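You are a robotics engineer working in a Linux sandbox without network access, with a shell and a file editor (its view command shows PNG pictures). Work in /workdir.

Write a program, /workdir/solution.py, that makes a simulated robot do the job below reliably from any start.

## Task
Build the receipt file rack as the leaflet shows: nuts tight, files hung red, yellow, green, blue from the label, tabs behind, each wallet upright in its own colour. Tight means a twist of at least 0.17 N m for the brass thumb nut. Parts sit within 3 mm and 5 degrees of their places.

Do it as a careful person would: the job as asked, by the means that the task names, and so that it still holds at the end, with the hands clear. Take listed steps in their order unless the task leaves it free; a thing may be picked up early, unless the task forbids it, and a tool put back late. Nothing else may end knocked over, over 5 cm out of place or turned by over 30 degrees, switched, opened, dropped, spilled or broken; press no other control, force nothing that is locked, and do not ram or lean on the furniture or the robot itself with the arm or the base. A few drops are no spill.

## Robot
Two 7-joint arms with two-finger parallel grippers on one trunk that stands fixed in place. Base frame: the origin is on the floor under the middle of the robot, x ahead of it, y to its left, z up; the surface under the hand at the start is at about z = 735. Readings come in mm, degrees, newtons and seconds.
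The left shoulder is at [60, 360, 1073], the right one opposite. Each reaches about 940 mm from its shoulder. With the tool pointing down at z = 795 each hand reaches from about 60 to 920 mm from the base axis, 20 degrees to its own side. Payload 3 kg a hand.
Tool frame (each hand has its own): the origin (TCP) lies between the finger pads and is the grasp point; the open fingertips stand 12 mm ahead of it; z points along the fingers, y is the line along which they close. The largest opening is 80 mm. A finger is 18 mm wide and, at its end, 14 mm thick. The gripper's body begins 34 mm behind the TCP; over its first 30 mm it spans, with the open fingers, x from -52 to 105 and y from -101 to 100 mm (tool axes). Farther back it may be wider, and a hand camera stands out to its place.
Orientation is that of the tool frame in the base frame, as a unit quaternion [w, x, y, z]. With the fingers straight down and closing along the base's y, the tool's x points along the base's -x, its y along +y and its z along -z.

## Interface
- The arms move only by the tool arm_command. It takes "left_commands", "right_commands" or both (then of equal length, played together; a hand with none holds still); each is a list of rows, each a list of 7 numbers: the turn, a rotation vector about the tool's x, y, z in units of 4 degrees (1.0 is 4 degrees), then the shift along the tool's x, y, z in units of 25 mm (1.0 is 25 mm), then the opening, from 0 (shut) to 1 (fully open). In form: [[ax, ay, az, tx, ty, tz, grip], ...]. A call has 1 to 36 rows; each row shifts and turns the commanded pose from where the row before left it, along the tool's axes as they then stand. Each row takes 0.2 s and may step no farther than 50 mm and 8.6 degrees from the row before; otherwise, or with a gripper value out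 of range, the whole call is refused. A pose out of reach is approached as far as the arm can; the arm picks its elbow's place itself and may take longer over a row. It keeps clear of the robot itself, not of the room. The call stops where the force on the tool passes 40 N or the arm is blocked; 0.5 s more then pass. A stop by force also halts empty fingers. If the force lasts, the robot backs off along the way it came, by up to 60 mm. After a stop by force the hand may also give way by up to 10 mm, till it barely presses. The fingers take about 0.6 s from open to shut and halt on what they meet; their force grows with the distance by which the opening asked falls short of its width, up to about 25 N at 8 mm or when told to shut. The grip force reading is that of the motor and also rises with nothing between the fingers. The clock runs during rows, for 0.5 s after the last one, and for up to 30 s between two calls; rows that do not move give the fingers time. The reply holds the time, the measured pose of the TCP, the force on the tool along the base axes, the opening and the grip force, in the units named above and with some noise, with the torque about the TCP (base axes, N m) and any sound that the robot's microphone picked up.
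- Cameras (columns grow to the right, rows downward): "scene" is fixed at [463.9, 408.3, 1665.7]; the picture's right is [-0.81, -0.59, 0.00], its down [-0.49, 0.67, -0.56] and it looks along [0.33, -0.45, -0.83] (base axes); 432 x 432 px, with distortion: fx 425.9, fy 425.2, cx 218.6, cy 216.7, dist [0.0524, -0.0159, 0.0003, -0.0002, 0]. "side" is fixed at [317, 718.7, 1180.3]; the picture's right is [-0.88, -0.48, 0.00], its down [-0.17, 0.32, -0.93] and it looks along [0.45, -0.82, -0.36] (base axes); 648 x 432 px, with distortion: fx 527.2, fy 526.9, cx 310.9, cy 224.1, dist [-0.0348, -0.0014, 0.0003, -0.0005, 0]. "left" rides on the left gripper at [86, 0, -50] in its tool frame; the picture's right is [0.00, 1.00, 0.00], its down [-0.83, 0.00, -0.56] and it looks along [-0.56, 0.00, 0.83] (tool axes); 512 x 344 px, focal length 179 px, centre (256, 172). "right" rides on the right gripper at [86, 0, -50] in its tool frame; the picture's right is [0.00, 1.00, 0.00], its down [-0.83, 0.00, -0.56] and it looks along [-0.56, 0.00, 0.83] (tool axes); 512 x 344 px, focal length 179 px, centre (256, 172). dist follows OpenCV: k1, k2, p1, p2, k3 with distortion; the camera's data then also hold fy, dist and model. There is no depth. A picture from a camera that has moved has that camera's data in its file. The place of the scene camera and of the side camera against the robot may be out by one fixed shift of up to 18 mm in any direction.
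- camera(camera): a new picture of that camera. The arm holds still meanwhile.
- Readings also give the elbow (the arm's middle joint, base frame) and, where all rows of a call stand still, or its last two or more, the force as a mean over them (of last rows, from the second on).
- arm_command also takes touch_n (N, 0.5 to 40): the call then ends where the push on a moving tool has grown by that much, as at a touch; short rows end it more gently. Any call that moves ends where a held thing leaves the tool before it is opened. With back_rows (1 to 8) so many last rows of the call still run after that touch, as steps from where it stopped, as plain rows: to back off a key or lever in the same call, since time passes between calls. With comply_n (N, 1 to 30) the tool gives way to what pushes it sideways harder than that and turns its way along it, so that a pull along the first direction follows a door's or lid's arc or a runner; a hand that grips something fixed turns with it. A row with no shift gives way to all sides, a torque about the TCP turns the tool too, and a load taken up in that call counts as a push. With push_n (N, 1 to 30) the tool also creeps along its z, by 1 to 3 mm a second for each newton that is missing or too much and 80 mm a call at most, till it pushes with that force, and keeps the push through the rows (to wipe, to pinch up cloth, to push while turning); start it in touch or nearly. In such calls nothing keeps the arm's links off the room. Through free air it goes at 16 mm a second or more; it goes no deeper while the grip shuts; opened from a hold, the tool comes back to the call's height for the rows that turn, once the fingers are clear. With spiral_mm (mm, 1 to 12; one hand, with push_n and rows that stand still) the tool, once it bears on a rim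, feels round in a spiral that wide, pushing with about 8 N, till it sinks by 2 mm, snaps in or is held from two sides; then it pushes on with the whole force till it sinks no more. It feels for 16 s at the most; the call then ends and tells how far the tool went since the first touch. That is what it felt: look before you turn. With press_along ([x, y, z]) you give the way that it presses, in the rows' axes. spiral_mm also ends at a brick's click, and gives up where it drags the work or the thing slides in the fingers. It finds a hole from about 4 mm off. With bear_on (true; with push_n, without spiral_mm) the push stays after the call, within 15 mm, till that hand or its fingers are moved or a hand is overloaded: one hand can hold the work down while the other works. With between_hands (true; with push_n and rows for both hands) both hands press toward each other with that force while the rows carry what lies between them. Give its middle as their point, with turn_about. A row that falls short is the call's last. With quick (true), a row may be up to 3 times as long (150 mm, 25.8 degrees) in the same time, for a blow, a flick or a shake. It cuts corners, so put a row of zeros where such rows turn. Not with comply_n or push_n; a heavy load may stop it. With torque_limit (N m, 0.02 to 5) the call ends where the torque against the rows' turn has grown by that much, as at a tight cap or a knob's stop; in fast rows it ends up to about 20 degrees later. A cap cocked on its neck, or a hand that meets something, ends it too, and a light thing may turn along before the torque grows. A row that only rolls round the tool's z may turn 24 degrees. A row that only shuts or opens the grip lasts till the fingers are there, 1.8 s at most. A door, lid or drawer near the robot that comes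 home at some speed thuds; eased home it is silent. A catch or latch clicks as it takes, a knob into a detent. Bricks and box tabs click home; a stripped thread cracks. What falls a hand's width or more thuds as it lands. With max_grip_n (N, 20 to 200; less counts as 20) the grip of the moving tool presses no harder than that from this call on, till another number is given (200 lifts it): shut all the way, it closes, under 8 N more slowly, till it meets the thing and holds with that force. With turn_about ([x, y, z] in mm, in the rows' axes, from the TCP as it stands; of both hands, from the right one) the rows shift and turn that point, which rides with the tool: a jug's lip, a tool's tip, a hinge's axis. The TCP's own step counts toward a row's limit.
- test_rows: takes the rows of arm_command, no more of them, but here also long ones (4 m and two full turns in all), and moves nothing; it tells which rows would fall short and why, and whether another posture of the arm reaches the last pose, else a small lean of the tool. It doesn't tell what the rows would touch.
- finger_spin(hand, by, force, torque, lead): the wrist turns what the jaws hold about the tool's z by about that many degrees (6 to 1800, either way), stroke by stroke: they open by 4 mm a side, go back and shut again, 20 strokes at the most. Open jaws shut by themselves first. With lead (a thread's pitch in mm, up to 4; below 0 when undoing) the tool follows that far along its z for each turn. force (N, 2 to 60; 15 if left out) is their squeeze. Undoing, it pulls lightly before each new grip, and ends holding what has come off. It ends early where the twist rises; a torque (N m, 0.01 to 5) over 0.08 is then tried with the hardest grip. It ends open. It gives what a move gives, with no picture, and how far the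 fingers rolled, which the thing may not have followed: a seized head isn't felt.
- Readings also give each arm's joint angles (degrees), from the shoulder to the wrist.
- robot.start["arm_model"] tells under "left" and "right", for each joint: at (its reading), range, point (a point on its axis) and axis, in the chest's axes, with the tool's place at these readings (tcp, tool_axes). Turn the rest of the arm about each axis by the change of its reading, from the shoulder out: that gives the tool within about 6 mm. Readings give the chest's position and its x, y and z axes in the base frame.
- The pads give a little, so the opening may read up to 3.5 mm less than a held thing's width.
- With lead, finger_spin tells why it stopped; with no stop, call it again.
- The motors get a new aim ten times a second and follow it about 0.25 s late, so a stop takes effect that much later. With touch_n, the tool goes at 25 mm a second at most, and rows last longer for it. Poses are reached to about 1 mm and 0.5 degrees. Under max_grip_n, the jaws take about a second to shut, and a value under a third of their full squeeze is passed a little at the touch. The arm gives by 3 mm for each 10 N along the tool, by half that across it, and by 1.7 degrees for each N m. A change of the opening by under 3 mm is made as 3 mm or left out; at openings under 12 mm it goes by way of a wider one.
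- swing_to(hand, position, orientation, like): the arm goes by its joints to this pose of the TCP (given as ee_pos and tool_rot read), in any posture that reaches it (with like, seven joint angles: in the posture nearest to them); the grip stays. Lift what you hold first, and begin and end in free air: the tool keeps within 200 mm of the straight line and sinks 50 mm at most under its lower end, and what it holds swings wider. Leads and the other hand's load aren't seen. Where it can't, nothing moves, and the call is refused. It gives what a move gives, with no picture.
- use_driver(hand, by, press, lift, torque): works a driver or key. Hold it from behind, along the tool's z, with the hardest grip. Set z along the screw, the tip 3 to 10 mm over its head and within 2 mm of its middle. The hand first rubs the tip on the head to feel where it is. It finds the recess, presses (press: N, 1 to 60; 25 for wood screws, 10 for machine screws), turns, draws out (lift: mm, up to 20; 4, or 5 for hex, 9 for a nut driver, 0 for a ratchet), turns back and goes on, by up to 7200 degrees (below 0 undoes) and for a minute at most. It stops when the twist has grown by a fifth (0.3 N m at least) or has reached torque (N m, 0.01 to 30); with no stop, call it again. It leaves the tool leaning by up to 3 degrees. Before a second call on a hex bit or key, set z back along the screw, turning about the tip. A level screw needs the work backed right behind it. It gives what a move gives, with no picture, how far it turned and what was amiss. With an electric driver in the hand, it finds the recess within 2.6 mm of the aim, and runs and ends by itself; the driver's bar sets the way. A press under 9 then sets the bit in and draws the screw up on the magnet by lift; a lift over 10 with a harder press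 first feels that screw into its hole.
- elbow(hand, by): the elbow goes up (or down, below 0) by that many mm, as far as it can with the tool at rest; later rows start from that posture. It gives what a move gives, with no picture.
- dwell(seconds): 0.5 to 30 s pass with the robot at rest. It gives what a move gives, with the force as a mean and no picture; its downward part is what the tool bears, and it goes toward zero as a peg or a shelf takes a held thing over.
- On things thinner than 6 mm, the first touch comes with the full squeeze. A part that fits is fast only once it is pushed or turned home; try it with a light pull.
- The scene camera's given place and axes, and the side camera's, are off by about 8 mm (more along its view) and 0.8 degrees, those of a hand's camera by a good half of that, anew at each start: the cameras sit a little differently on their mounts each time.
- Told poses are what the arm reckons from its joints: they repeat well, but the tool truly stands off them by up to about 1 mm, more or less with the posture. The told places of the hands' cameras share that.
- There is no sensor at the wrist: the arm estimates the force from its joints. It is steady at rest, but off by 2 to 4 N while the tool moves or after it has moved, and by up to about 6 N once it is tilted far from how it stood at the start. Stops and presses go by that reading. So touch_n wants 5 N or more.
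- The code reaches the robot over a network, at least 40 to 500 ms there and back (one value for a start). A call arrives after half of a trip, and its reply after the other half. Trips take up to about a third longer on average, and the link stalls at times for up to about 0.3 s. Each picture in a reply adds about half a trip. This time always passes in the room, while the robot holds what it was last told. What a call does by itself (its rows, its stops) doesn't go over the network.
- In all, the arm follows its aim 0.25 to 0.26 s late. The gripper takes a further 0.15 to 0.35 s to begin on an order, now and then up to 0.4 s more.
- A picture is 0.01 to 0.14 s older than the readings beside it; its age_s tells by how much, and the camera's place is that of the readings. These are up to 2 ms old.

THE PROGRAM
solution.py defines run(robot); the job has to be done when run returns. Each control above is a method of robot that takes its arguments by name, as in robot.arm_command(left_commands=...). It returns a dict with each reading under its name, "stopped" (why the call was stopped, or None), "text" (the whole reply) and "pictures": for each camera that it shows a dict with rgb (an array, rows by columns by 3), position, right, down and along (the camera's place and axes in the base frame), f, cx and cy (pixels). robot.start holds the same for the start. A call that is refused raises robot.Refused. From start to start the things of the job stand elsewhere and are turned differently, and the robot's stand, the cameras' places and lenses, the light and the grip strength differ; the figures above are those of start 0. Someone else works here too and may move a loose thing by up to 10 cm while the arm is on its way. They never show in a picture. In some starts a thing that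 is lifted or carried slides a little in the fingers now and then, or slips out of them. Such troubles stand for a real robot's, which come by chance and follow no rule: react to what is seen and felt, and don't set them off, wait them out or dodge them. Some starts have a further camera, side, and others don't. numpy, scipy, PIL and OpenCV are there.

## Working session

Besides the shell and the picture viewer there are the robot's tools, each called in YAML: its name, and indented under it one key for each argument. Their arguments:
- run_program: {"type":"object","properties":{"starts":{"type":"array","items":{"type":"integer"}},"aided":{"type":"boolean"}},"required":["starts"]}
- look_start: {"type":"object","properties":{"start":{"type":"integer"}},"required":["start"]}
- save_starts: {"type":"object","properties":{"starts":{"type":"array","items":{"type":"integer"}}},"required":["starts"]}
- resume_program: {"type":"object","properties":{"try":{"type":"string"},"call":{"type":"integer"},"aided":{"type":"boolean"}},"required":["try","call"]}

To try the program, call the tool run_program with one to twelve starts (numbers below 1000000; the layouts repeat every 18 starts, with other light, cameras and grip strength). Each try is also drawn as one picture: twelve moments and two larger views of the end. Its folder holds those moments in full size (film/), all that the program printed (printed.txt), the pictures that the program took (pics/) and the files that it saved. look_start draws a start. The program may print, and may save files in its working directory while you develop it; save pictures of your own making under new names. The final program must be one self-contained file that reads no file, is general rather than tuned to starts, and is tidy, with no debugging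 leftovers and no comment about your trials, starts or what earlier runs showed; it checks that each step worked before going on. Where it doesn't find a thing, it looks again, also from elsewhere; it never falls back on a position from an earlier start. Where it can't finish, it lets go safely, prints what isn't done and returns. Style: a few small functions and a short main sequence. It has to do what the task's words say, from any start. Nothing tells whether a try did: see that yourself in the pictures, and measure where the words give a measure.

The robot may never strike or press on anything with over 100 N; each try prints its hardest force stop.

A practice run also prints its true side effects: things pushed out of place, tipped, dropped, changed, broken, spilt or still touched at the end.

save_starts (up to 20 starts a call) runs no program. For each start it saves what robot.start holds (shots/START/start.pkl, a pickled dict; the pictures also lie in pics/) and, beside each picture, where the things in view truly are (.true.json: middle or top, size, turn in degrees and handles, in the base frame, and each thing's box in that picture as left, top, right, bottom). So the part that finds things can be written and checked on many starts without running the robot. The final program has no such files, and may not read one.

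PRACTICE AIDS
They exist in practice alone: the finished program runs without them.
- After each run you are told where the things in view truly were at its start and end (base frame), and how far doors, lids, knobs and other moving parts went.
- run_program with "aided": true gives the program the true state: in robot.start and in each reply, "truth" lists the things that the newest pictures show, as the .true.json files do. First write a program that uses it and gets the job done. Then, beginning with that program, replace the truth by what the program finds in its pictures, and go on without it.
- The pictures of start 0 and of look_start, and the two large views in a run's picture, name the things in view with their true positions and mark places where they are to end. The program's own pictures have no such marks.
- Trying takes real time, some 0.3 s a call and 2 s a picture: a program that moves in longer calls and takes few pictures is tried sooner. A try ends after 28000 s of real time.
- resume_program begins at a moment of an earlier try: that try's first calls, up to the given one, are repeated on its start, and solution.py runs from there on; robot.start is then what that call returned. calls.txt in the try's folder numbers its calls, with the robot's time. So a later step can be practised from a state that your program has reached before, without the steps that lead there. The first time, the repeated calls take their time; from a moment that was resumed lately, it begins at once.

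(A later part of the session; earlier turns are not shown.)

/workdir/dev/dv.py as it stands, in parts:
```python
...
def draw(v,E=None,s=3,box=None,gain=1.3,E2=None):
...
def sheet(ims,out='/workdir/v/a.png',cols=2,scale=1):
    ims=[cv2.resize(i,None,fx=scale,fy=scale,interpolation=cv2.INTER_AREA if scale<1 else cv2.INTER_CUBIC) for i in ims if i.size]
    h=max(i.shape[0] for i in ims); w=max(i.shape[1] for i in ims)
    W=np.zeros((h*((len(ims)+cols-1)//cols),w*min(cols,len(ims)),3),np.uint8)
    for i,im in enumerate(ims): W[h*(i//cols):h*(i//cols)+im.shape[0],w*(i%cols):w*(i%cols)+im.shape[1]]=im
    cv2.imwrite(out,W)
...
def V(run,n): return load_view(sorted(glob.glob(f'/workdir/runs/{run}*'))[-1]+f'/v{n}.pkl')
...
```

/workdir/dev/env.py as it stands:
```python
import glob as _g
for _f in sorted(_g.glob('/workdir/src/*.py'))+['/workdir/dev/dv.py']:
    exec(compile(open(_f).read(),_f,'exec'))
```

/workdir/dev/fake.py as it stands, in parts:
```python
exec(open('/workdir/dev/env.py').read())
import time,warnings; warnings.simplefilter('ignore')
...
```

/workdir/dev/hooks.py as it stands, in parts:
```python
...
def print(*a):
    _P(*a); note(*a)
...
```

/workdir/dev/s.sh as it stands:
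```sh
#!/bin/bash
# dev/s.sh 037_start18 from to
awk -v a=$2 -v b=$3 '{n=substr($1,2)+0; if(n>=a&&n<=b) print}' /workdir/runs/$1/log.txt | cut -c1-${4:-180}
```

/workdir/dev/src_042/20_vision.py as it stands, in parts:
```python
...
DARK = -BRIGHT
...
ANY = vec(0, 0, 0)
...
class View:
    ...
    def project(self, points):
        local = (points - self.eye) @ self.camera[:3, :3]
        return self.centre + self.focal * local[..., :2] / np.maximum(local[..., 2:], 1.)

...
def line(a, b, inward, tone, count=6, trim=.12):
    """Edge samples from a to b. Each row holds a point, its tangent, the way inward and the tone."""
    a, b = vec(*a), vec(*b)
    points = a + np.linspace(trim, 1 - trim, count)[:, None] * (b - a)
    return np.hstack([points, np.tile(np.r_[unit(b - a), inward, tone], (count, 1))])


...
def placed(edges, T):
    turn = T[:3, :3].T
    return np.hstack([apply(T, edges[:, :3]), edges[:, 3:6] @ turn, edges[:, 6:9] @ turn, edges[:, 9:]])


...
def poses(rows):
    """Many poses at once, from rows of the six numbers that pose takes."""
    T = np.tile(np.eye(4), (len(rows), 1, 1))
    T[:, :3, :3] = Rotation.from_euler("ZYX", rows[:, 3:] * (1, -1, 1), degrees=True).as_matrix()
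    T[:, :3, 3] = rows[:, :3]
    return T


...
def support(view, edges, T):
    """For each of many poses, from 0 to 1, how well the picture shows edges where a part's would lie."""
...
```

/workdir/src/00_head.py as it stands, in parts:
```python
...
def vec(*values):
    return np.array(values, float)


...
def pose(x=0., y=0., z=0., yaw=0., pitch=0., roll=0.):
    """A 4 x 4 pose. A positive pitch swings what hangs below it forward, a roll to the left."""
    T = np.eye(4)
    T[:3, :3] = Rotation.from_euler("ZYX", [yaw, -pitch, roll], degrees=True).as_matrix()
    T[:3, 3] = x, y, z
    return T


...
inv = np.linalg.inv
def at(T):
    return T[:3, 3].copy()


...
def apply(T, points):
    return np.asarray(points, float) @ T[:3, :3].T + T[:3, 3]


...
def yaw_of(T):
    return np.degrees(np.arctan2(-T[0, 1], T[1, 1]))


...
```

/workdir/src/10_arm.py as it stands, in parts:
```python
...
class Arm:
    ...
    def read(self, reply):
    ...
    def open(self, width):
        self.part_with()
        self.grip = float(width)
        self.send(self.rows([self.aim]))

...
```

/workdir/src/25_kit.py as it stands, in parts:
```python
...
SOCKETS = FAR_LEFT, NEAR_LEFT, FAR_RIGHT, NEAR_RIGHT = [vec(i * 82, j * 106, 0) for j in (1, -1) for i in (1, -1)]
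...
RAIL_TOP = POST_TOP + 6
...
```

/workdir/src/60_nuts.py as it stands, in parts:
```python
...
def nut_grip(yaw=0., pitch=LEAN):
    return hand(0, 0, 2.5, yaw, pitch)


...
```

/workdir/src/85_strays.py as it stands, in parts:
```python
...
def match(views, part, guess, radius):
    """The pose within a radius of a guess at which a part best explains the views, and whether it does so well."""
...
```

View /workdir/v/a.png

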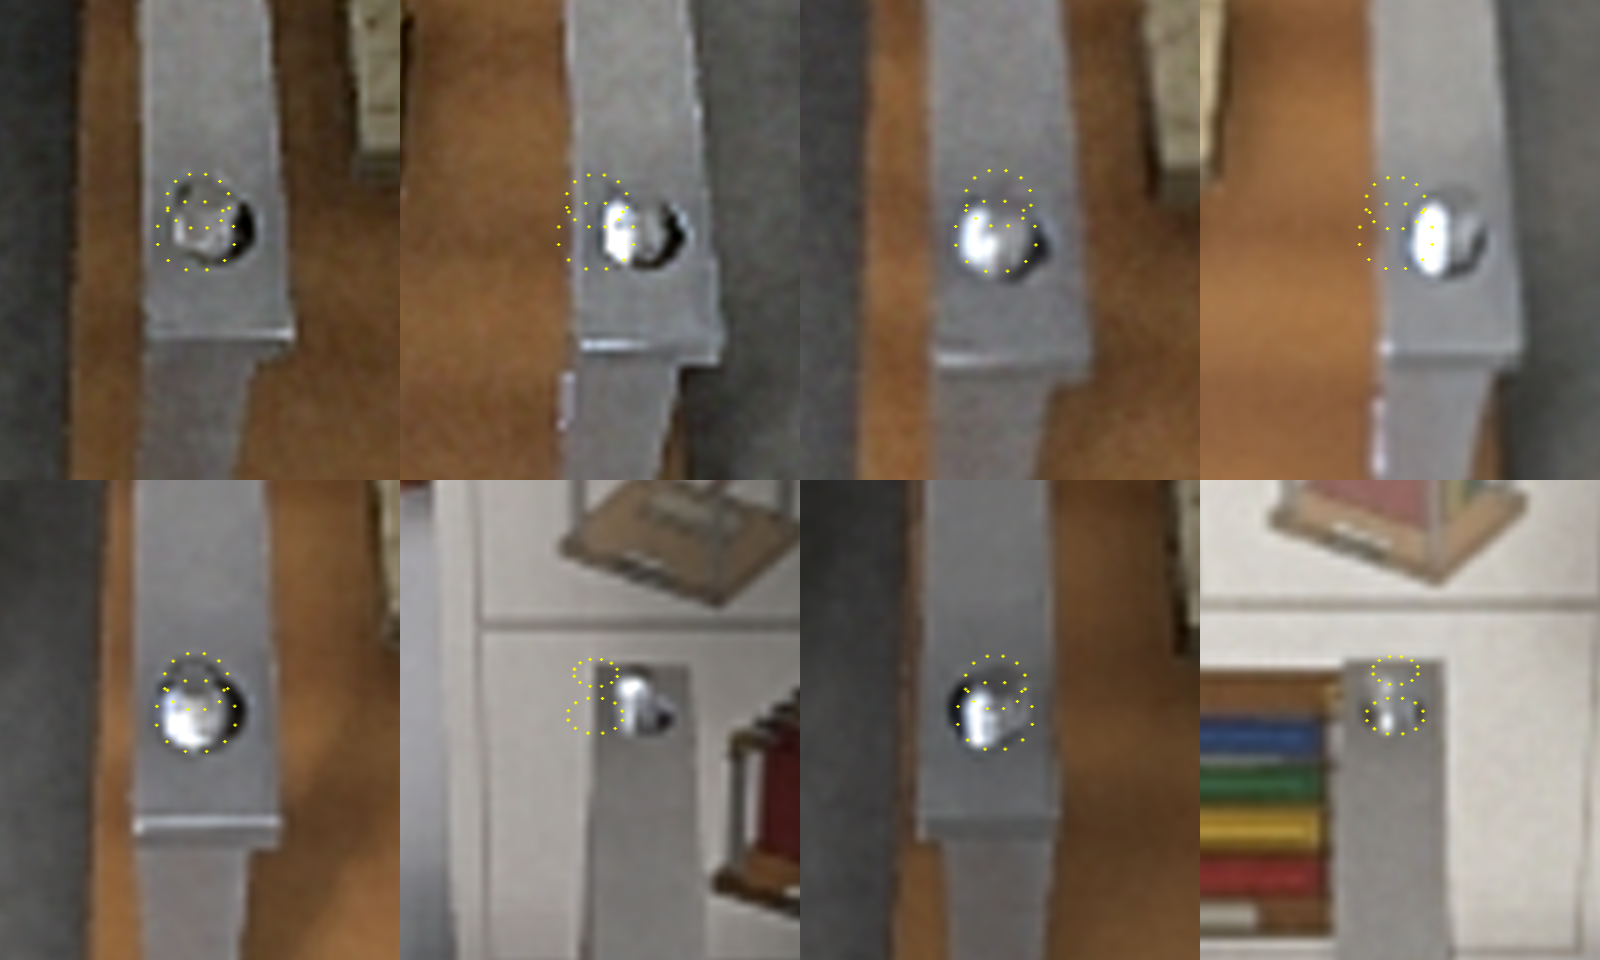

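```bash
cd /workdir; dev/s.sh 054_start86 378 414 220; cat > /tmp/a.py <<'E'
exec(open('/workdir/dev/env.py').read())
import re
ims=[]
for run in ('054_start86','054_start85','054_start87'):
  for l in open(f'runs/{run}/log.txt'):
    m=re.match(r'\[(\d+)\] nut on',l)
    if m and len(ims)<12:
        n=int(m[1])-1; v=V(run,n)
        p=apply(v.tool,(0,0,10)); u=v.project(p)
        im=draw(v,None,5)[::-1,::-1]
        x,y=(u*5).astype(int)
        im=np.ascontiguousarray(im[max(0,y-170):y+170,x-200:x+200][::-1,::-1]); cv2.putText(im,f'{run[-2:]} {n}',(5,20),0,.6,(0,255,255),1); ims.append(im)
sheet(ims,cols=4)
E
python3 /tmp/a.py
```

```text
[380] base 380 [771.61  13.42 765.99   0.06] 1.0
[383] locate rail 383 [770.3  119.39 907.99   0.88] 0.42 0.59
[386] locate rail 386 [770.07 119.5  907.99   0.93] 0.73 0.53
[391] locate nut 391 [617.31 193.5  758.     0.  ] 0.93 0.66
[394] locate nut 394 [618.05 193.51 758.    -0.01] 1.0 0.89
[396]   l 5 touch_n=6 at [618.3  194.6  759.86] err [ 0.2   1.12 -0.63] [ 0.3  0.1 -0. ] f [1.5 0.6 0. ] t [-0.42  0.09  0.05] w 28.6 
[402] sight nut 402 [-0.01 -0.23  0.17 -0.    0.   -0.02] 0.85
[405]   l 4 touch_n=5 at [688.2  117.7  930.86] err [ 0.11 -0.5   2.37] [-0.3 -0.  -0.1] f [1.7 1.6 0.5] t [-0.4   0.31  0.13] w 21.4 row 4 (left hand): TOUCH; the commanded pose now lies on the
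[408]   l 17 push_n=6 at [688.6  118.   930.96] err [ 0.51 -0.18  0.1 ] [-0.3  0.1  0.3] f [3.7 0.6 5.7] t [-0.13  0.44 -0.18] w 21.4 
[408] nut on [-1.43 -1.18 -0.  ] [  0.29  -0.21 162.63] -0.17
[410]    TEXT heard: thud
[413] nut 413 [  0.44   1.15 158.63] 0.0 0.45
[413] the near left nut: the nut is not on its stud
[413]   where nut_height:1107 <- tighten:1160 <- set_nut:1183 <- attempt:1727
[413] REPORT left [689. 119. 928. -21.  25.  -1.] False
[413] REPORT right [ 480. -350. 1040.    0.   -0.   -0.] False
[414] TRUTH [([630.0, 379.0, 751.0], -90.0, 0)]
```

View /workdir/v/a.png

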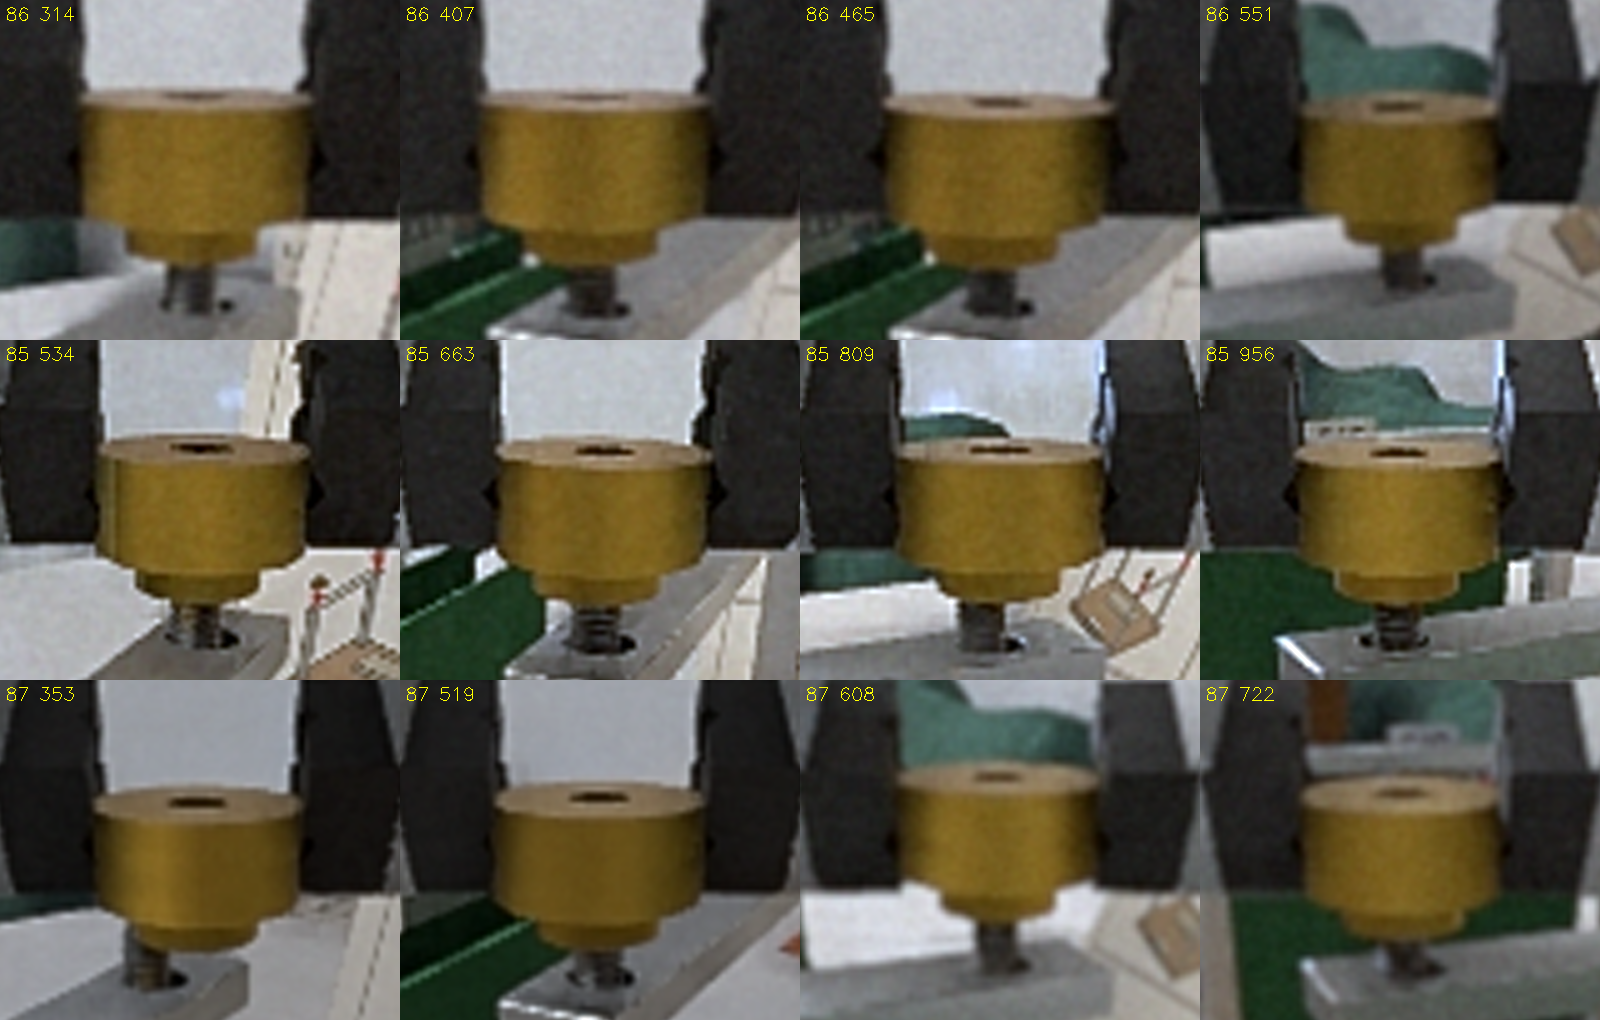

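```bash
cd /workdir; dev/s.sh 054_start87 326 375 200; for r in runs/054_start*; do grep -B2 -A0 "nut on" $r/log.txt | grep -v "^--" | cut -c1-170; done
```

```text
[326] == checkpoint 10 call 326 t 438.7
[330] base 330 [772.31  13.05 766.02   0.05] 1.0
[333] locate rail 333 [772.36 111.98 908.02  -0.06] 0.62 0.78
[337] locate nut 337 [614.21 255.96 758.    -0.36] 0.97 0.84
[340] locate nut 340 [615.   255.99 758.    -0.35] 1.0 0.86
[343]   l 5 touch_n=6 at [615.1  255.5  761.34] err [ 0.08 -0.49  0.88] [-0.   0.4 -0.2] f [ 0.3  1.2 -0.1] t [ 0.07 -0.03  0.09] w 29.2 
[349] sight nut 349 [-0.01 -0.09 -1.13  0.    0.    0.12] 0.85
[351]   l 4 touch_n=5 at [854.7  111.6  932.44] err [ 0.38 -0.27  2.57] [ 0.1  0.1 -0.1] f [ 1.5 -1.2  2.4] t [0.33 0.04 0.28] w 21.2 
[354]   l 17 push_n=6 at [855.4  111.7  932.54] err [ 1.08 -0.17  2.67] [-0.2 -0.   0.3] f [-1.1 -0.4  5.5] t [0.12 0.08 0.1 ] w 21.2 
[354] nut on [ 0.15 -7.23 -0.  ] [  0.95  -0.22 162.89] 1.13
[360] nut 360 [ -0.08  -0.25 161.99] 0.76 0.8
[371] nut 371 [  0.02   0.07 159.6 ] 0.76 0.73
[532]   l 4 touch_n=5 at [855.8   69.2  930.63] err [ 0.05 -0.3   1.6 ] [ 0.1  0.3 -0. ] f [ 1.8 -2.7  1.6] t [0.44 0.01 0.23] w 20.9 
[535]   l 16 push_n=6 at [855.4   68.6  930.33] err [-0.35 -0.9   1.3 ] [0.  0.2 0.3] f [-0.9 -0.4  5.8] t [-0.04  0.02 -0.17] w 20.9 
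[535] nut on [ 1.12 -1.01  0.  ] [ -0.24  -0.9  161.48] 0.34
[661]   l 4 touch_n=5 at [692.3   68.   931.13] err [0.39 0.46 2.22] [0.3 0.1 0.2] f [ 0.7 -0.3  4.2] t [0.14 0.36 0.05] w 21.5 
[664]   l 17 push_n=6 at [692.    67.   930.63] err [ 0.09 -0.54  1.72] [0.1 0.1 0.1] f [ 0.3 -2.5  6.1] t [ 0.24  0.28 -0.16] w 21.5 
[664] nut on [ 0.98 -2.31  0.  ] [  0.6   -0.51 161.92] 0.21
[807]   r 4 touch_n=5 at [ 856.45 -142.8   931.6 ] err [ 0.71 -0.42  2.73] [ 0.   0.  -0.3] f [ 0.3 -0.1  1. ] t [-0.11 -0.04  0.11] w 20.9 row 4 (right hand): TOUCH; the
[810]   r 17 push_n=6 at [ 856.65 -143.    931.6 ] err [ 0.94 -0.59 -0.  ] [ 0.3 -0.5 -0.2] f [-3.9 -2.1  5.5] t [ 0.26 -0.33  0.18] w 20.9 
[810] nut on [ 0.83 -0.73  0.  ] [  1.19  -0.37 162.94] 0.17
[954]   r 4 touch_n=5 at [ 690.65 -145.4   931.3 ] err [-0.05  0.5   2.22] [-0.   0.2  0.1] f [-0.4 -0.4  2.4] t [-0.05 -0.05 -0.01] w 20.9 row 4 (right hand): TOUCH; the
[957]   r 17 push_n=6 at [ 691.55 -144.9   930.9 ] err [ 0.84  0.96 -0.4 ] [ 0.1 -0.1 -0.2] f [-1.7 -2.2  6.2] t [ 0.08 -0.16  0.15] w 20.9 
[957] nut on [-0.45 -4.88  0.  ] [  1.08   1.24 162.04] 0.37
[312]   l 4 touch_n=5 at [854.2  119.3  929.66] err [0.38 0.98 1.55] [-0.1  0.2  0.5] f [1.7 1.1 1.1] t [-0.4   0.07  0.09] w 21.4 
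[315]   l 17 push_n=6 at [854.7  118.9  929.46] err [0.88 0.58 1.35] [-0.1 -0.   0.4] f [ 3.5 -0.1  4.9] t [-0.01  0.42 -0.02] w 21.4 
[315] nut on [ 0.25 -1.14 -0.  ] [  0.39   0.75 161.52] -0.56
[405]   l 4 touch_n=5 at [688.2  117.7  930.86] err [ 0.11 -0.5   2.37] [-0.3 -0.  -0.1] f [1.7 1.6 0.5] t [-0.4   0.31  0.13] w 21.4 row 4 (left hand): TOUCH; the comman
[408]   l 17 push_n=6 at [688.6  118.   930.96] err [ 0.51 -0.18  0.1 ] [-0.3  0.1  0.3] f [3.7 0.6 5.7] t [-0.13  0.44 -0.18] w 21.4 
[408] nut on [-1.43 -1.18 -0.  ] [  0.29  -0.21 162.63] -0.17
[463]   l 4 touch_n=5 at [689.3  116.7  930.66] err [0.17 0.02 1.75] [0.  0.3 0. ] f [ 2.5 -0.1  1.5] t [-0.24  0.37  0.18] w 21.4 row 4 (left hand): TOUCH; the commanded
[466]   l 17 push_n=6 at [689.8  116.9  930.46] err [ 0.62  0.2  -0.2 ] [-0.3 -0.1  0.2] f [ 3.  -0.7  6.7] t [ 0.11  0.4  -0.15] w 21.4 
[466] nut on [-0.48 -2.5  -0.  ] [ -0.09   0.08 161.76] 0.2
[549]   r 4 touch_n=5 at [853.08 -92.74 929.59] err [-0.2  -0.19  1.41] [ 0.1 -0.1 -0.2] f [ 0.1 -0.5  2.8] t [ 0.25 -0.23  0.06] w 21.4 
[552]   r 17 push_n=6 at [852.98 -92.44 929.49] err [-0.3   0.11  1.31] [ 0.1 -0.2  0.2] f [ 0.5 -0.1  5.2] t [0.18 0.12 0.21] w 21.4 
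[552] nut on [ 0.04  0.44 -0.  ] [ -0.47  -0.12 161.48] -0.49
[351]   l 4 touch_n=5 at [854.7  111.6  932.44] err [ 0.38 -0.27  2.57] [ 0.1  0.1 -0.1] f [ 1.5 -1.2  2.4] t [0.33 0.04 0.28] w 21.2 
[354]   l 17 push_n=6 at [855.4  111.7  932.54] err [ 1.08 -0.17  2.67] [-0.2 -0.   0.3] f [-1.1 -0.4  5.5] t [0.12 0.08 0.1 ] w 21.2 
[354] nut on [ 0.15 -7.23 -0.  ] [  0.95  -0.22 162.89] 1.13
[517]   l 4 touch_n=5 at [690.9  120.7  930.74] err [0.5  0.39 1.48] [-0.4 -0.1 -0. ] f [ 1.3  0.4 -0.9] t [ 0.11 -0.19  0.08] w 21.2 row 4 (left hand): TOUCH; the comman
[520]   l 17 push_n=6 at [690.6  120.7  930.44] err [ 0.19  0.41 -0.3 ] [-0.4 -0.1 -0.1] f [1.2 0.  6.7] t [ 0.1   0.08 -0.07] w 21.0 
[520] nut on [-0.36  1.38  0.  ] [  0.66   0.7  161.36] 0.55
[606]   r 4 touch_n=5 at [855.43 -91.44 929.68] err [0.16 0.35 2.52] [-0.3 -0.   0.2] f [0.  2.3 4.2] t [-0.24  0.16  0.02] w 21.5 
[609]   r 17 push_n=6 at [855.93 -90.84 929.58] err [0.66 0.95 2.42] [-0.4 -0.8  0.3] f [-0.6  1.1  5.9] t [-0.3  -0.37  0.1 ] w 21.5 
[609] nut on [ 0.93  1.6  -0.  ] [  0.81   1.08 162.66] -1.61
[720]   r 4 touch_n=5 at [689.13 -94.44 930.18] err [-0.75 -0.22  1.04] [ 0.   0.3 -0.3] f [1.6 2.1 4. ] t [-0.12  0.28  0.02] w 21.2 
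[723]   r 17 push_n=6 at [689.53 -93.24 929.98] err [-0.35  0.98  0.84] [ 0.1  0.1 -0.1] f [1.  2.8 4.7] t [-0.05 -0.21 -0.13] w 21.2 
[723] nut on [-0.96 -1.72 -0.  ] [ -0.14   1.31 161.02] 0.42
[660]   l 4 touch_n=5 at [853.4  69.6 930.1] err [0.34 1.04 1.21] [-0.4  0.1 -0. ] f [-1.2  0.   4.1] t [ 0.    0.12 -0.04] w 21.1 
[663]   l 16 push_n=6 at [853.4  69.2 929.9] err [0.34 0.64 1.01] [-0.2 -0.1  0.1] f [-2.7 -1.4  5.3] t [ 0.09 -0.05 -0.01] w 21.1 
[663] nut on [-1.72 -1.4  -0.  ] [  0.07   0.53 161.24] 0.17
[780]   l 4 touch_n=5 at [688.7  67.3 930.9] err [-0.29  0.4   2.11] [ 0.3 -0.2 -0.2] f [-0.9  0.5  2.9] t [-0.09  0.02 -0.06] w 21.4 row 4 (left hand): TOUCH; the comman
[783]   l 17 push_n=6 at [689.   67.2 930.5] err [ 0.03  0.29 -0.4 ] [-0.1 -0.  -0.1] f [-2.3 -1.   5.2] t [ 0.19 -0.16 -0.07] w 21.5 
[783] nut on [-1.61 -2.94 -0.  ] [  0.49   0.32 161.94] 0.07
[912]   r 4 touch_n=5 at [ 854.9  -143.28  931.16] err [ 0.42 -0.27  2.42] [0.2 0.1 0. ] f [0.5 1.4 2.5] t [-0.17  0.25  0.25] w 21.4 row 4 (right hand): TOUCH; the comma
[915]   r 17 push_n=6 at [ 854.8  -143.18  930.86] err [ 0.3  -0.18 -0.3 ] [ 0.  -0.2 -0. ] f [-0.8 -1.5  5.6] t [0.27 0.11 0.05] w 21.4 
[915] nut on [ 0.84  0.05 -0.  ] [  0.25  -0.23 162.33] 0.03
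[1057]   r 4 touch_n=5 at [ 688.5  -142.98  931.56] err [ 0.08 -0.49  2.71] [-0.1  0.2 -0. ] f [2.  1.2 2. ] t [-0.08  0.15  0.25] w 21.4 row 4 (right hand): TOUCH; the c
[1060]   r 17 push_n=6 at [ 688.6  -142.08  930.46] err [ 0.15  0.38 -1.1 ] [ 0.3 -0.2  0.2] f [0.3 0.7 5. ] t [ 0.34  0.17 -0.09] w 21.4 
[1060] nut on [-1.49 -0.88 -0.  ] [  0.11   0.36 161.83] 0.13
[415]   l 4 touch_n=5 at [854.    67.9  931.13] err [-0.09 -0.17  1.27] [-0.  -0.3 -0.3] f [2.8 1.4 3. ] t [-0.27  0.49 -0.06] w 21.4 
[418]   l 16 push_n=6 at [854.8   67.8  930.73] err [ 0.71 -0.27  0.87] [-0.2 -0.4  0. ] f [ 0.7 -0.2  6.8] t [-0.08  0.29 -0.07] w 21.6 
[418] nut on [ 0.21 -0.47 -0.01] [  1.36  -0.07 161.12] 1.1
[551]   l 4 touch_n=5 at [689.8   67.1  929.83] err [ 0.   -0.46  1.7 ] [0.1 0.2 0.1] f [0.8 0.5 1.8] t [-0.16  0.25  0.07] w 21.4 row 4 (left hand): TOUCH; the commanded
[554]   l 17 push_n=6 at [690.1   67.3  929.33] err [ 0.3  -0.27 -0.5 ] [-0.1 -0.6 -0.2] f [ 1.8 -1.   4.9] t [-0.29  0.42  0.09] w 21.6 
[554] nut on [-0.36 -0.22 -0.  ] [  0.84  -0.24 161.36] -0.55
[641]   r 4 touch_n=5 at [ 855.23 -142.01  928.17] err [0.2  0.63 1.61] [-0.3 -0.1 -0.2] f [ 2.2 -1.6  6.1] t [0.04 0.15 0.07] w 21.6 
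[644]   r 17 push_n=6 at [ 854.93 -141.91  928.07] err [-0.1   0.73  1.51] [-0.4 -0.3  0. ] f [ 0.9 -1.3  6. ] t [-0.13  0.2  -0.1 ] w 21.6 
[644] nut on [1.14 1.27 0.  ] [ -0.05   0.79 161.71] -2.17
[478]   l 4 touch_n=5 at [855.1   18.8  931.54] err [-0.13 -0.36  2.43] [ 0.2  0.3 -0.1] f [0.5 1.5 4.6] t [-0.25  0.34 -0.16] w 21.4 row 4 (left hand): TOUCH; the comman
[481]   l 12 push_n=6 at [855.3   19.8  931.14] err [ 0.1   0.62 -0.4 ] [ 0.2 -0.  -0.2] f [-0.2 -0.3  6.1] t [ 0.02  0.15 -0.12] w 21.4 
[481] nut on [ 0.99 -0.48 -0.  ] [  0.66   0.95 162.28] 0.34
[624]   l 4 touch_n=5 at [691.1   16.8  930.24] err [-0.47 -0.65  2.22] [ 0.4 -0.1  0.3] f [0.8 0.5 2.6] t [0.35 0.28 0.05] w 21.4 
[627]   l 17 push_n=6 at [691.2   16.6  929.14] err [-0.37 -0.85  1.12] [ 0.1 -0.1  0.1] f [2.6 0.2 5.8] t [-0.03  0.43 -0.12] w 21.4 
[627] nut on [ 0.93 -3.18  0.  ] [ -0.01  -0.87 161.31] -0.69
[717]   r 4 touch_n=5 at [ 854.49 -193.34  930.06] err [0.85 0.37 1.33] [ 0.  -0.2 -0.1] f [-0.8  0.5  2.6] t [ 0.02  0.13 -0.09] w 21.4 
[720]   r 17 push_n=6 at [ 854.49 -193.44  929.76] err [0.85 0.27 1.03] [-0.2 -0.5 -0.1] f [-1.7 -1.6  7.3] t [ 0.14  0.15 -0.07] w 21.4 
[720] nut on [ 1.22  0.45 -0.  ] [  0.77   0.25 161.26] -0.02
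[949]   r 4 touch_n=5 at [ 689.29 -192.04  930.26] err [0.27 0.25 1.9 ] [ 0.3 -0.1  0.1] f [-1.7  0.3  4.6] t [-0.17  0.04 -0.04] w 21.1 
[952]   r 17 push_n=6 at [ 689.29 -191.84  929.96] err [0.27 0.45 1.6 ] [ 0.4 -0.3  0.4] f [-0.5 -2.1  6.3] t [ 0.26 -0.02 -0.09] w 21.1 
[952] nut on [-0.3  -0.87 -0.  ] [  0.38   0.58 161.75] -0.31
[310]   l 4 touch_n=5 at [854.5   20.6  931.37] err [-0.04  0.41  1.76] [ 0.1  0.1 -0. ] f [0.3 1.1 2.5] t [-0.27  0.18  0.08] w 21.3 
[313]   l 12 push_n=6 at [854.6   20.5  931.07] err [0.06 0.31 1.46] [0.1 0.1 0. ] f [-3.1  1.5  5.5] t [-0.1  -0.39  0.13] w 21.3 
[313] nut on [ 0.74 -1.69 -0.  ] [  1.09   0.96 161.65] 0.91
[420]   l 4 touch_n=5 at [690.2   19.6  930.37] err [-0.   -0.47  1.35] [ 0.1 -0.1  0. ] f [0.5 1.7 0.8] t [-0.16  0.01 -0.06] w 21.7 row 4 (left hand): TOUCH; the comman
[423]   l 17 push_n=6 at [690.8   19.8  929.77] err [ 0.64 -0.29 -0.6 ] [-0.1 -0.2  0. ] f [-2.4  0.4  5.7] t [-0.11 -0.27  0.16] w 21.7 
[423] nut on [ 0.44 -1.49 -0.  ] [  1.49  -0.28 160.92] 0.34
[507]   r 4 touch_n=5 at [ 853.83 -189.76  929.13] err [ 0.09 -0.78  1.69] [-0.2  0.1 -0.1] f [-2.6 -2.4  2.5] t [ 0.21 -0.12  0.05] w 21.3 
[510]   r 17 push_n=6 at [ 853.83 -189.26  928.93] err [ 0.09 -0.28  1.49] [-0.2 -0.2  0.1] f [-0.5 -1.4  6.2] t [-0.11  0.13  0.09] w 21.3 
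[510] nut on [ 0.38  1.13 -0.01] [  0.06  -0.27 161.68] -1.27
[298]   l 4 touch_n=5 at [854.8  170.2  930.98] err [ 0.05 -0.24  2.03] [ 0.1 -0.3  0.1] f [1.4 1.2 1.1] t [-0.17  0.21 -0.17] w 21.3 row 4 (left hand): TOUCH; the comman
[301]   l 17 push_n=6 at [855.   171.6  930.58] err [ 0.22  1.17 -0.4 ] [ 0.  -0.3  0.3] f [0.4 1.2 5.3] t [-0.27  0.05 -0.04] w 21.3 
[301] nut on [ 0.9   0.13 -0.01] [  0.85   1.59 161.82] 0.26
[691]   l 4 touch_n=5 at [690.4  169.1  931.28] err [0.04 0.69 2.01] [-0.2 -0.1 -0.2] f [1.9 1.6 2.3] t [-0.13  0.46  0.06] w 21.3 
[694]   l 17 push_n=6 at [690.3  168.6  930.88] err [-0.06  0.19  1.61] [-0.3 -0.3 -0.1] f [ 1.5 -0.8  6.3] t [ 0.07  0.2  -0.04] w 21.3 
[694] nut on [ 0.62 -1.01 -0.  ] [  0.49   0.31 161.8 ] 0.56
[778]   r 4 touch_n=5 at [854.61 -41.17 928.98] err [0.19 0.39 1.28] [-0.   0.1  0.2] f [ 1.7  0.  -0.4] t [0.01 0.13 0.06] w 21.6 
[781]   r 14 push_n=6 at [854.31 -40.57 928.38] err [-0.11  0.99  0.68] [ 0.1 -0.4 -0.4] f [2.3 1.5 4.3] t [-0.27  0.22 -0.07] w 21.6 
[781] nut on [ 0.47  1.38 -0.  ] [ -0.12   0.83 160.88] -1.02
[1025]   r 4 touch_n=5 at [690.41 -40.27 931.58] err [0.61 0.41 2.84] [ 0.1  0.2 -0.2] f [1.8 0.7 0.1] t [-0.04  0.16  0.01] w 21.6 row 4 (right hand): TOUCH; the command
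[1028]   r 17 push_n=6 at [689.91 -40.57 929.98] err [ 0.11  0.06 -1.6 ] [ 0.  -0.4 -0. ] f [1.7 2.5 5.9] t [-0.22  0.11 -0.07] w 21.6 
[1028] nut on [ 0.15  1.13 -0.01] [  0.23   0.23 161.44] -0.0
```

```bash
cd /workdir; cat > /tmp/studs.py <<'E'
import re,glob
def stud_cases(pats=('054_start*',)):
    out=[]
    for p in pats:
      for d in sorted(glob.glob('/workdir/runs/'+p)):
        run=d.split('/')[-1]; base=None; ck=None; sightn=None
        for l in open(d+'/log.txt'):
            m=re.match(r'\[(\d+)\] base \d+ \[(.*)\] (\S+)',l)
            if m and float(m[3])>.5: base=pose(*map(float,m[2].split()))
            m=re.match(r'\[(\d+)\] == checkpoint (\d+)',l)
            if m: ck=int(m[2])
            m=re.match(r'\[(\d+)\] sight nut',l)
            if m:
                s=SOCKETS[ck-10]; out.append(dict(run=run,sight=int(m[1]),base=base,socket=s,touch=None,est=None))
            m=re.match(r'\[(\d+)\] nut on \[(.*?)\] \[',l)
            if m and run.startswith('054'): out[-1].update(touch=int(m[1])-1,est=vec(*map(float,m[2].split())))
    return out
E
cat > /tmp/a.py <<'E'
exec(open('/workdir/dev/env.py').read()); exec(open('/tmp/studs.py').read())
C=stud_cases(('054_start*','049_start*')); print(len(C))
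ims=[]
for c in C[::2][:40]:
    v=V(c['run'],c['sight']); p=apply(c['base'],c['socket']+(0,0,RAIL_TOP+4)); u=v.project(p)
    im=draw(v,None,4)[::-1,::-1]
    x,y=(u*4).astype(int)
    im=np.ascontiguousarray(im[max(0,y-110):y+90,x-100:x+100][::-1,::-1]); cv2.putText(im,f"{c['run'][-2:]} {c['sight']}",(5,20),0,.5,(0,255,255),1); ims.append(im)
sheet(ims,cols=8)
E
python3 /tmp/a.py
```

```text
65
```

View /workdir/v/a.png

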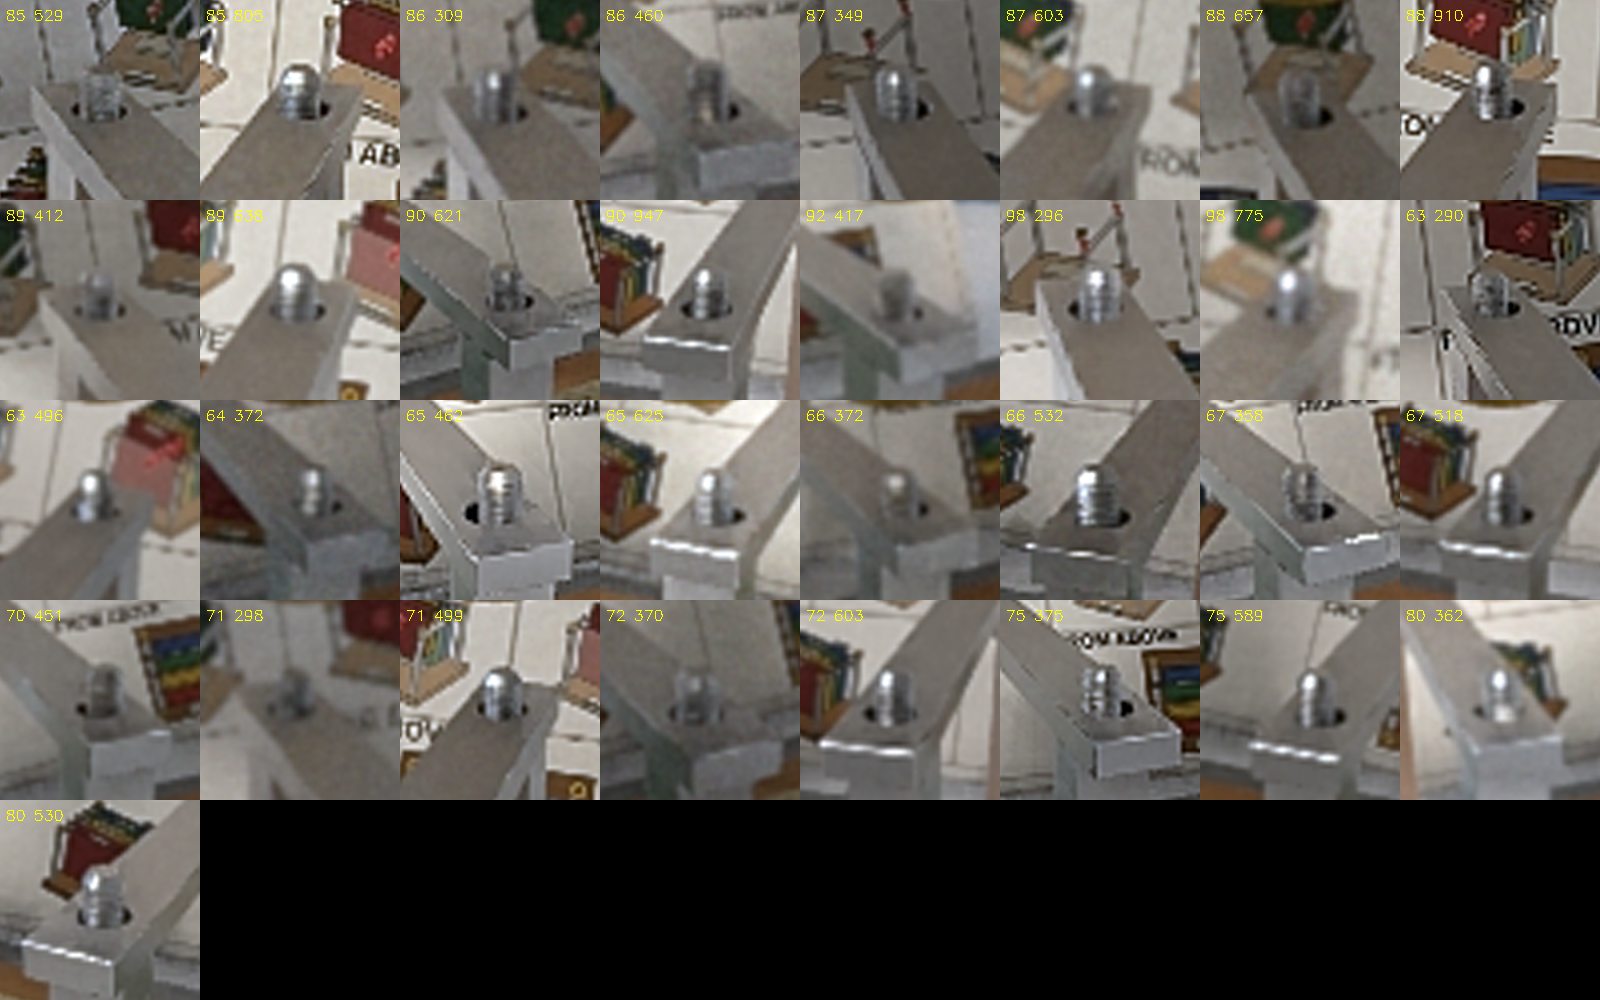

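```bash
cd /workdir; cat > /tmp/a.py <<'E'
exec(open('/workdir/dev/env.py').read()); exec(open('/tmp/studs.py').read())
C=[c for c in stud_cases(('054_start*',)) if c['touch']]; print(len(C))
ims=[]
for c in C:
    v=V(c['run'],c['touch']); nut=v.tool@inv(nut_grip())
    g=pose(*at(nut)[:2],c['base'][2,3]+RAIL_TOP,yaw_of(v.tool))
    res=[]
    for tone in (DARK,ANY):
        E=np.vstack([line((0,y,2.5),(0,y,5.5),-Y*y,tone,5,0) for y in (-2.9,2.9)])
        ys=np.arange(-8,8.1,.25); T=g@poses(np.c_[0*ys,ys,0*ys,0*ys,0*ys,0*ys])
        s=support(v,E,T); i=np.argmax(s); far=np.abs(ys-ys[i])>1.6
        res+=[ys[i],s[i],s[far].max()]
        if tone is DARK: best=placed(E,T[i])
    print(c['run'],c['touch'],np.round(res,2))
    u=v.project(at(g)); im=draw(v,best,4)[::-1,::-1]; x,y=(u*4).astype(int)
    im=np.ascontiguousarray(im[max(0,y-130):y+70,x-100:x+100][::-1,::-1]); cv2.putText(im,f"{c['run'][-2:]} {c['touch']}",(5,20),0,.5,(0,255,255),1); ims.append(im)
sheet(ims,cols=8)
E
python3 /tmp/a.py
```

```text
30
054_start85 534 [0.   0.53 0.44 0.   0.58 0.51]
054_start85 663 [0.25 0.57 0.36 0.   0.6  0.53]
054_start85 809 [1.75 0.79 0.32 1.75 0.83 0.65]
054_start85 956 [-3.75  0.27  0.27  0.    0.42  0.42]
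054_start86 314 [ 0.75  0.47  0.41 -5.25  0.54  0.53]
054_start86 407 [0.5  0.38 0.29 0.75 0.44 0.41]
054_start86 465 [0.25 0.31 0.25 0.5  0.4  0.39]
054_start86 551 [-0.5   0.59  0.3  -0.5   0.57  0.41]
054_start87 353 [6.   0.67 0.36 6.   0.67 0.45]
054_start87 519 [-1.    0.28  0.25  7.5   0.35  0.33]
054_start87 608 [0.25 0.81 0.28 0.25 0.79 0.55]
054_start87 722 [-6.75  0.22  0.18 -5.25  0.33  0.29]
054_start88 662 [ 0.    0.51  0.44 -7.75  0.7   0.59]
054_start88 782 [-0.25  0.36  0.25  0.5   0.45  0.31]
054_start88 914 [ 0.25  0.57  0.42 -5.5   0.57  0.57]
054_start88 1059 [ 5.25  0.34  0.34 -0.75  0.6   0.44]
054_start89 417 [0.5  0.54 0.41 5.25 0.58 0.53]
054_start89 553 [6.   0.35 0.33 0.75 0.42 0.4 ]
054_start89 643 [-0.25  0.55  0.38 -0.25  0.54  0.49]
054_start90 480 [3.   0.5  0.46 3.5  0.64 0.59]
054_start90 626 [1.   0.58 0.29 1.25 0.58 0.57]
054_start90 719 [ 0.    0.64  0.33 -5.5   0.67  0.63]
054_start90 951 [-5.75  0.41  0.29 -6.    0.53  0.37]
054_start92 312 [ 1.5   0.49  0.45 -7.75  0.54  0.53]
054_start92 422 [1.5  0.62 0.28 7.25 0.8  0.6 ]
054_start92 509 [0.75 0.64 0.44 0.75 0.66 0.56]
054_start98 300 [0.75 0.59 0.31 0.75 0.6  0.42]
054_start98 693 [0.25 0.35 0.29 0.75 0.44 0.35]
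054_start98 780 [0.5  0.66 0.4  0.5  0.64 0.53]
054_start98 1027 [-6.25  0.22  0.22 -0.5   0.32  0.28]
```

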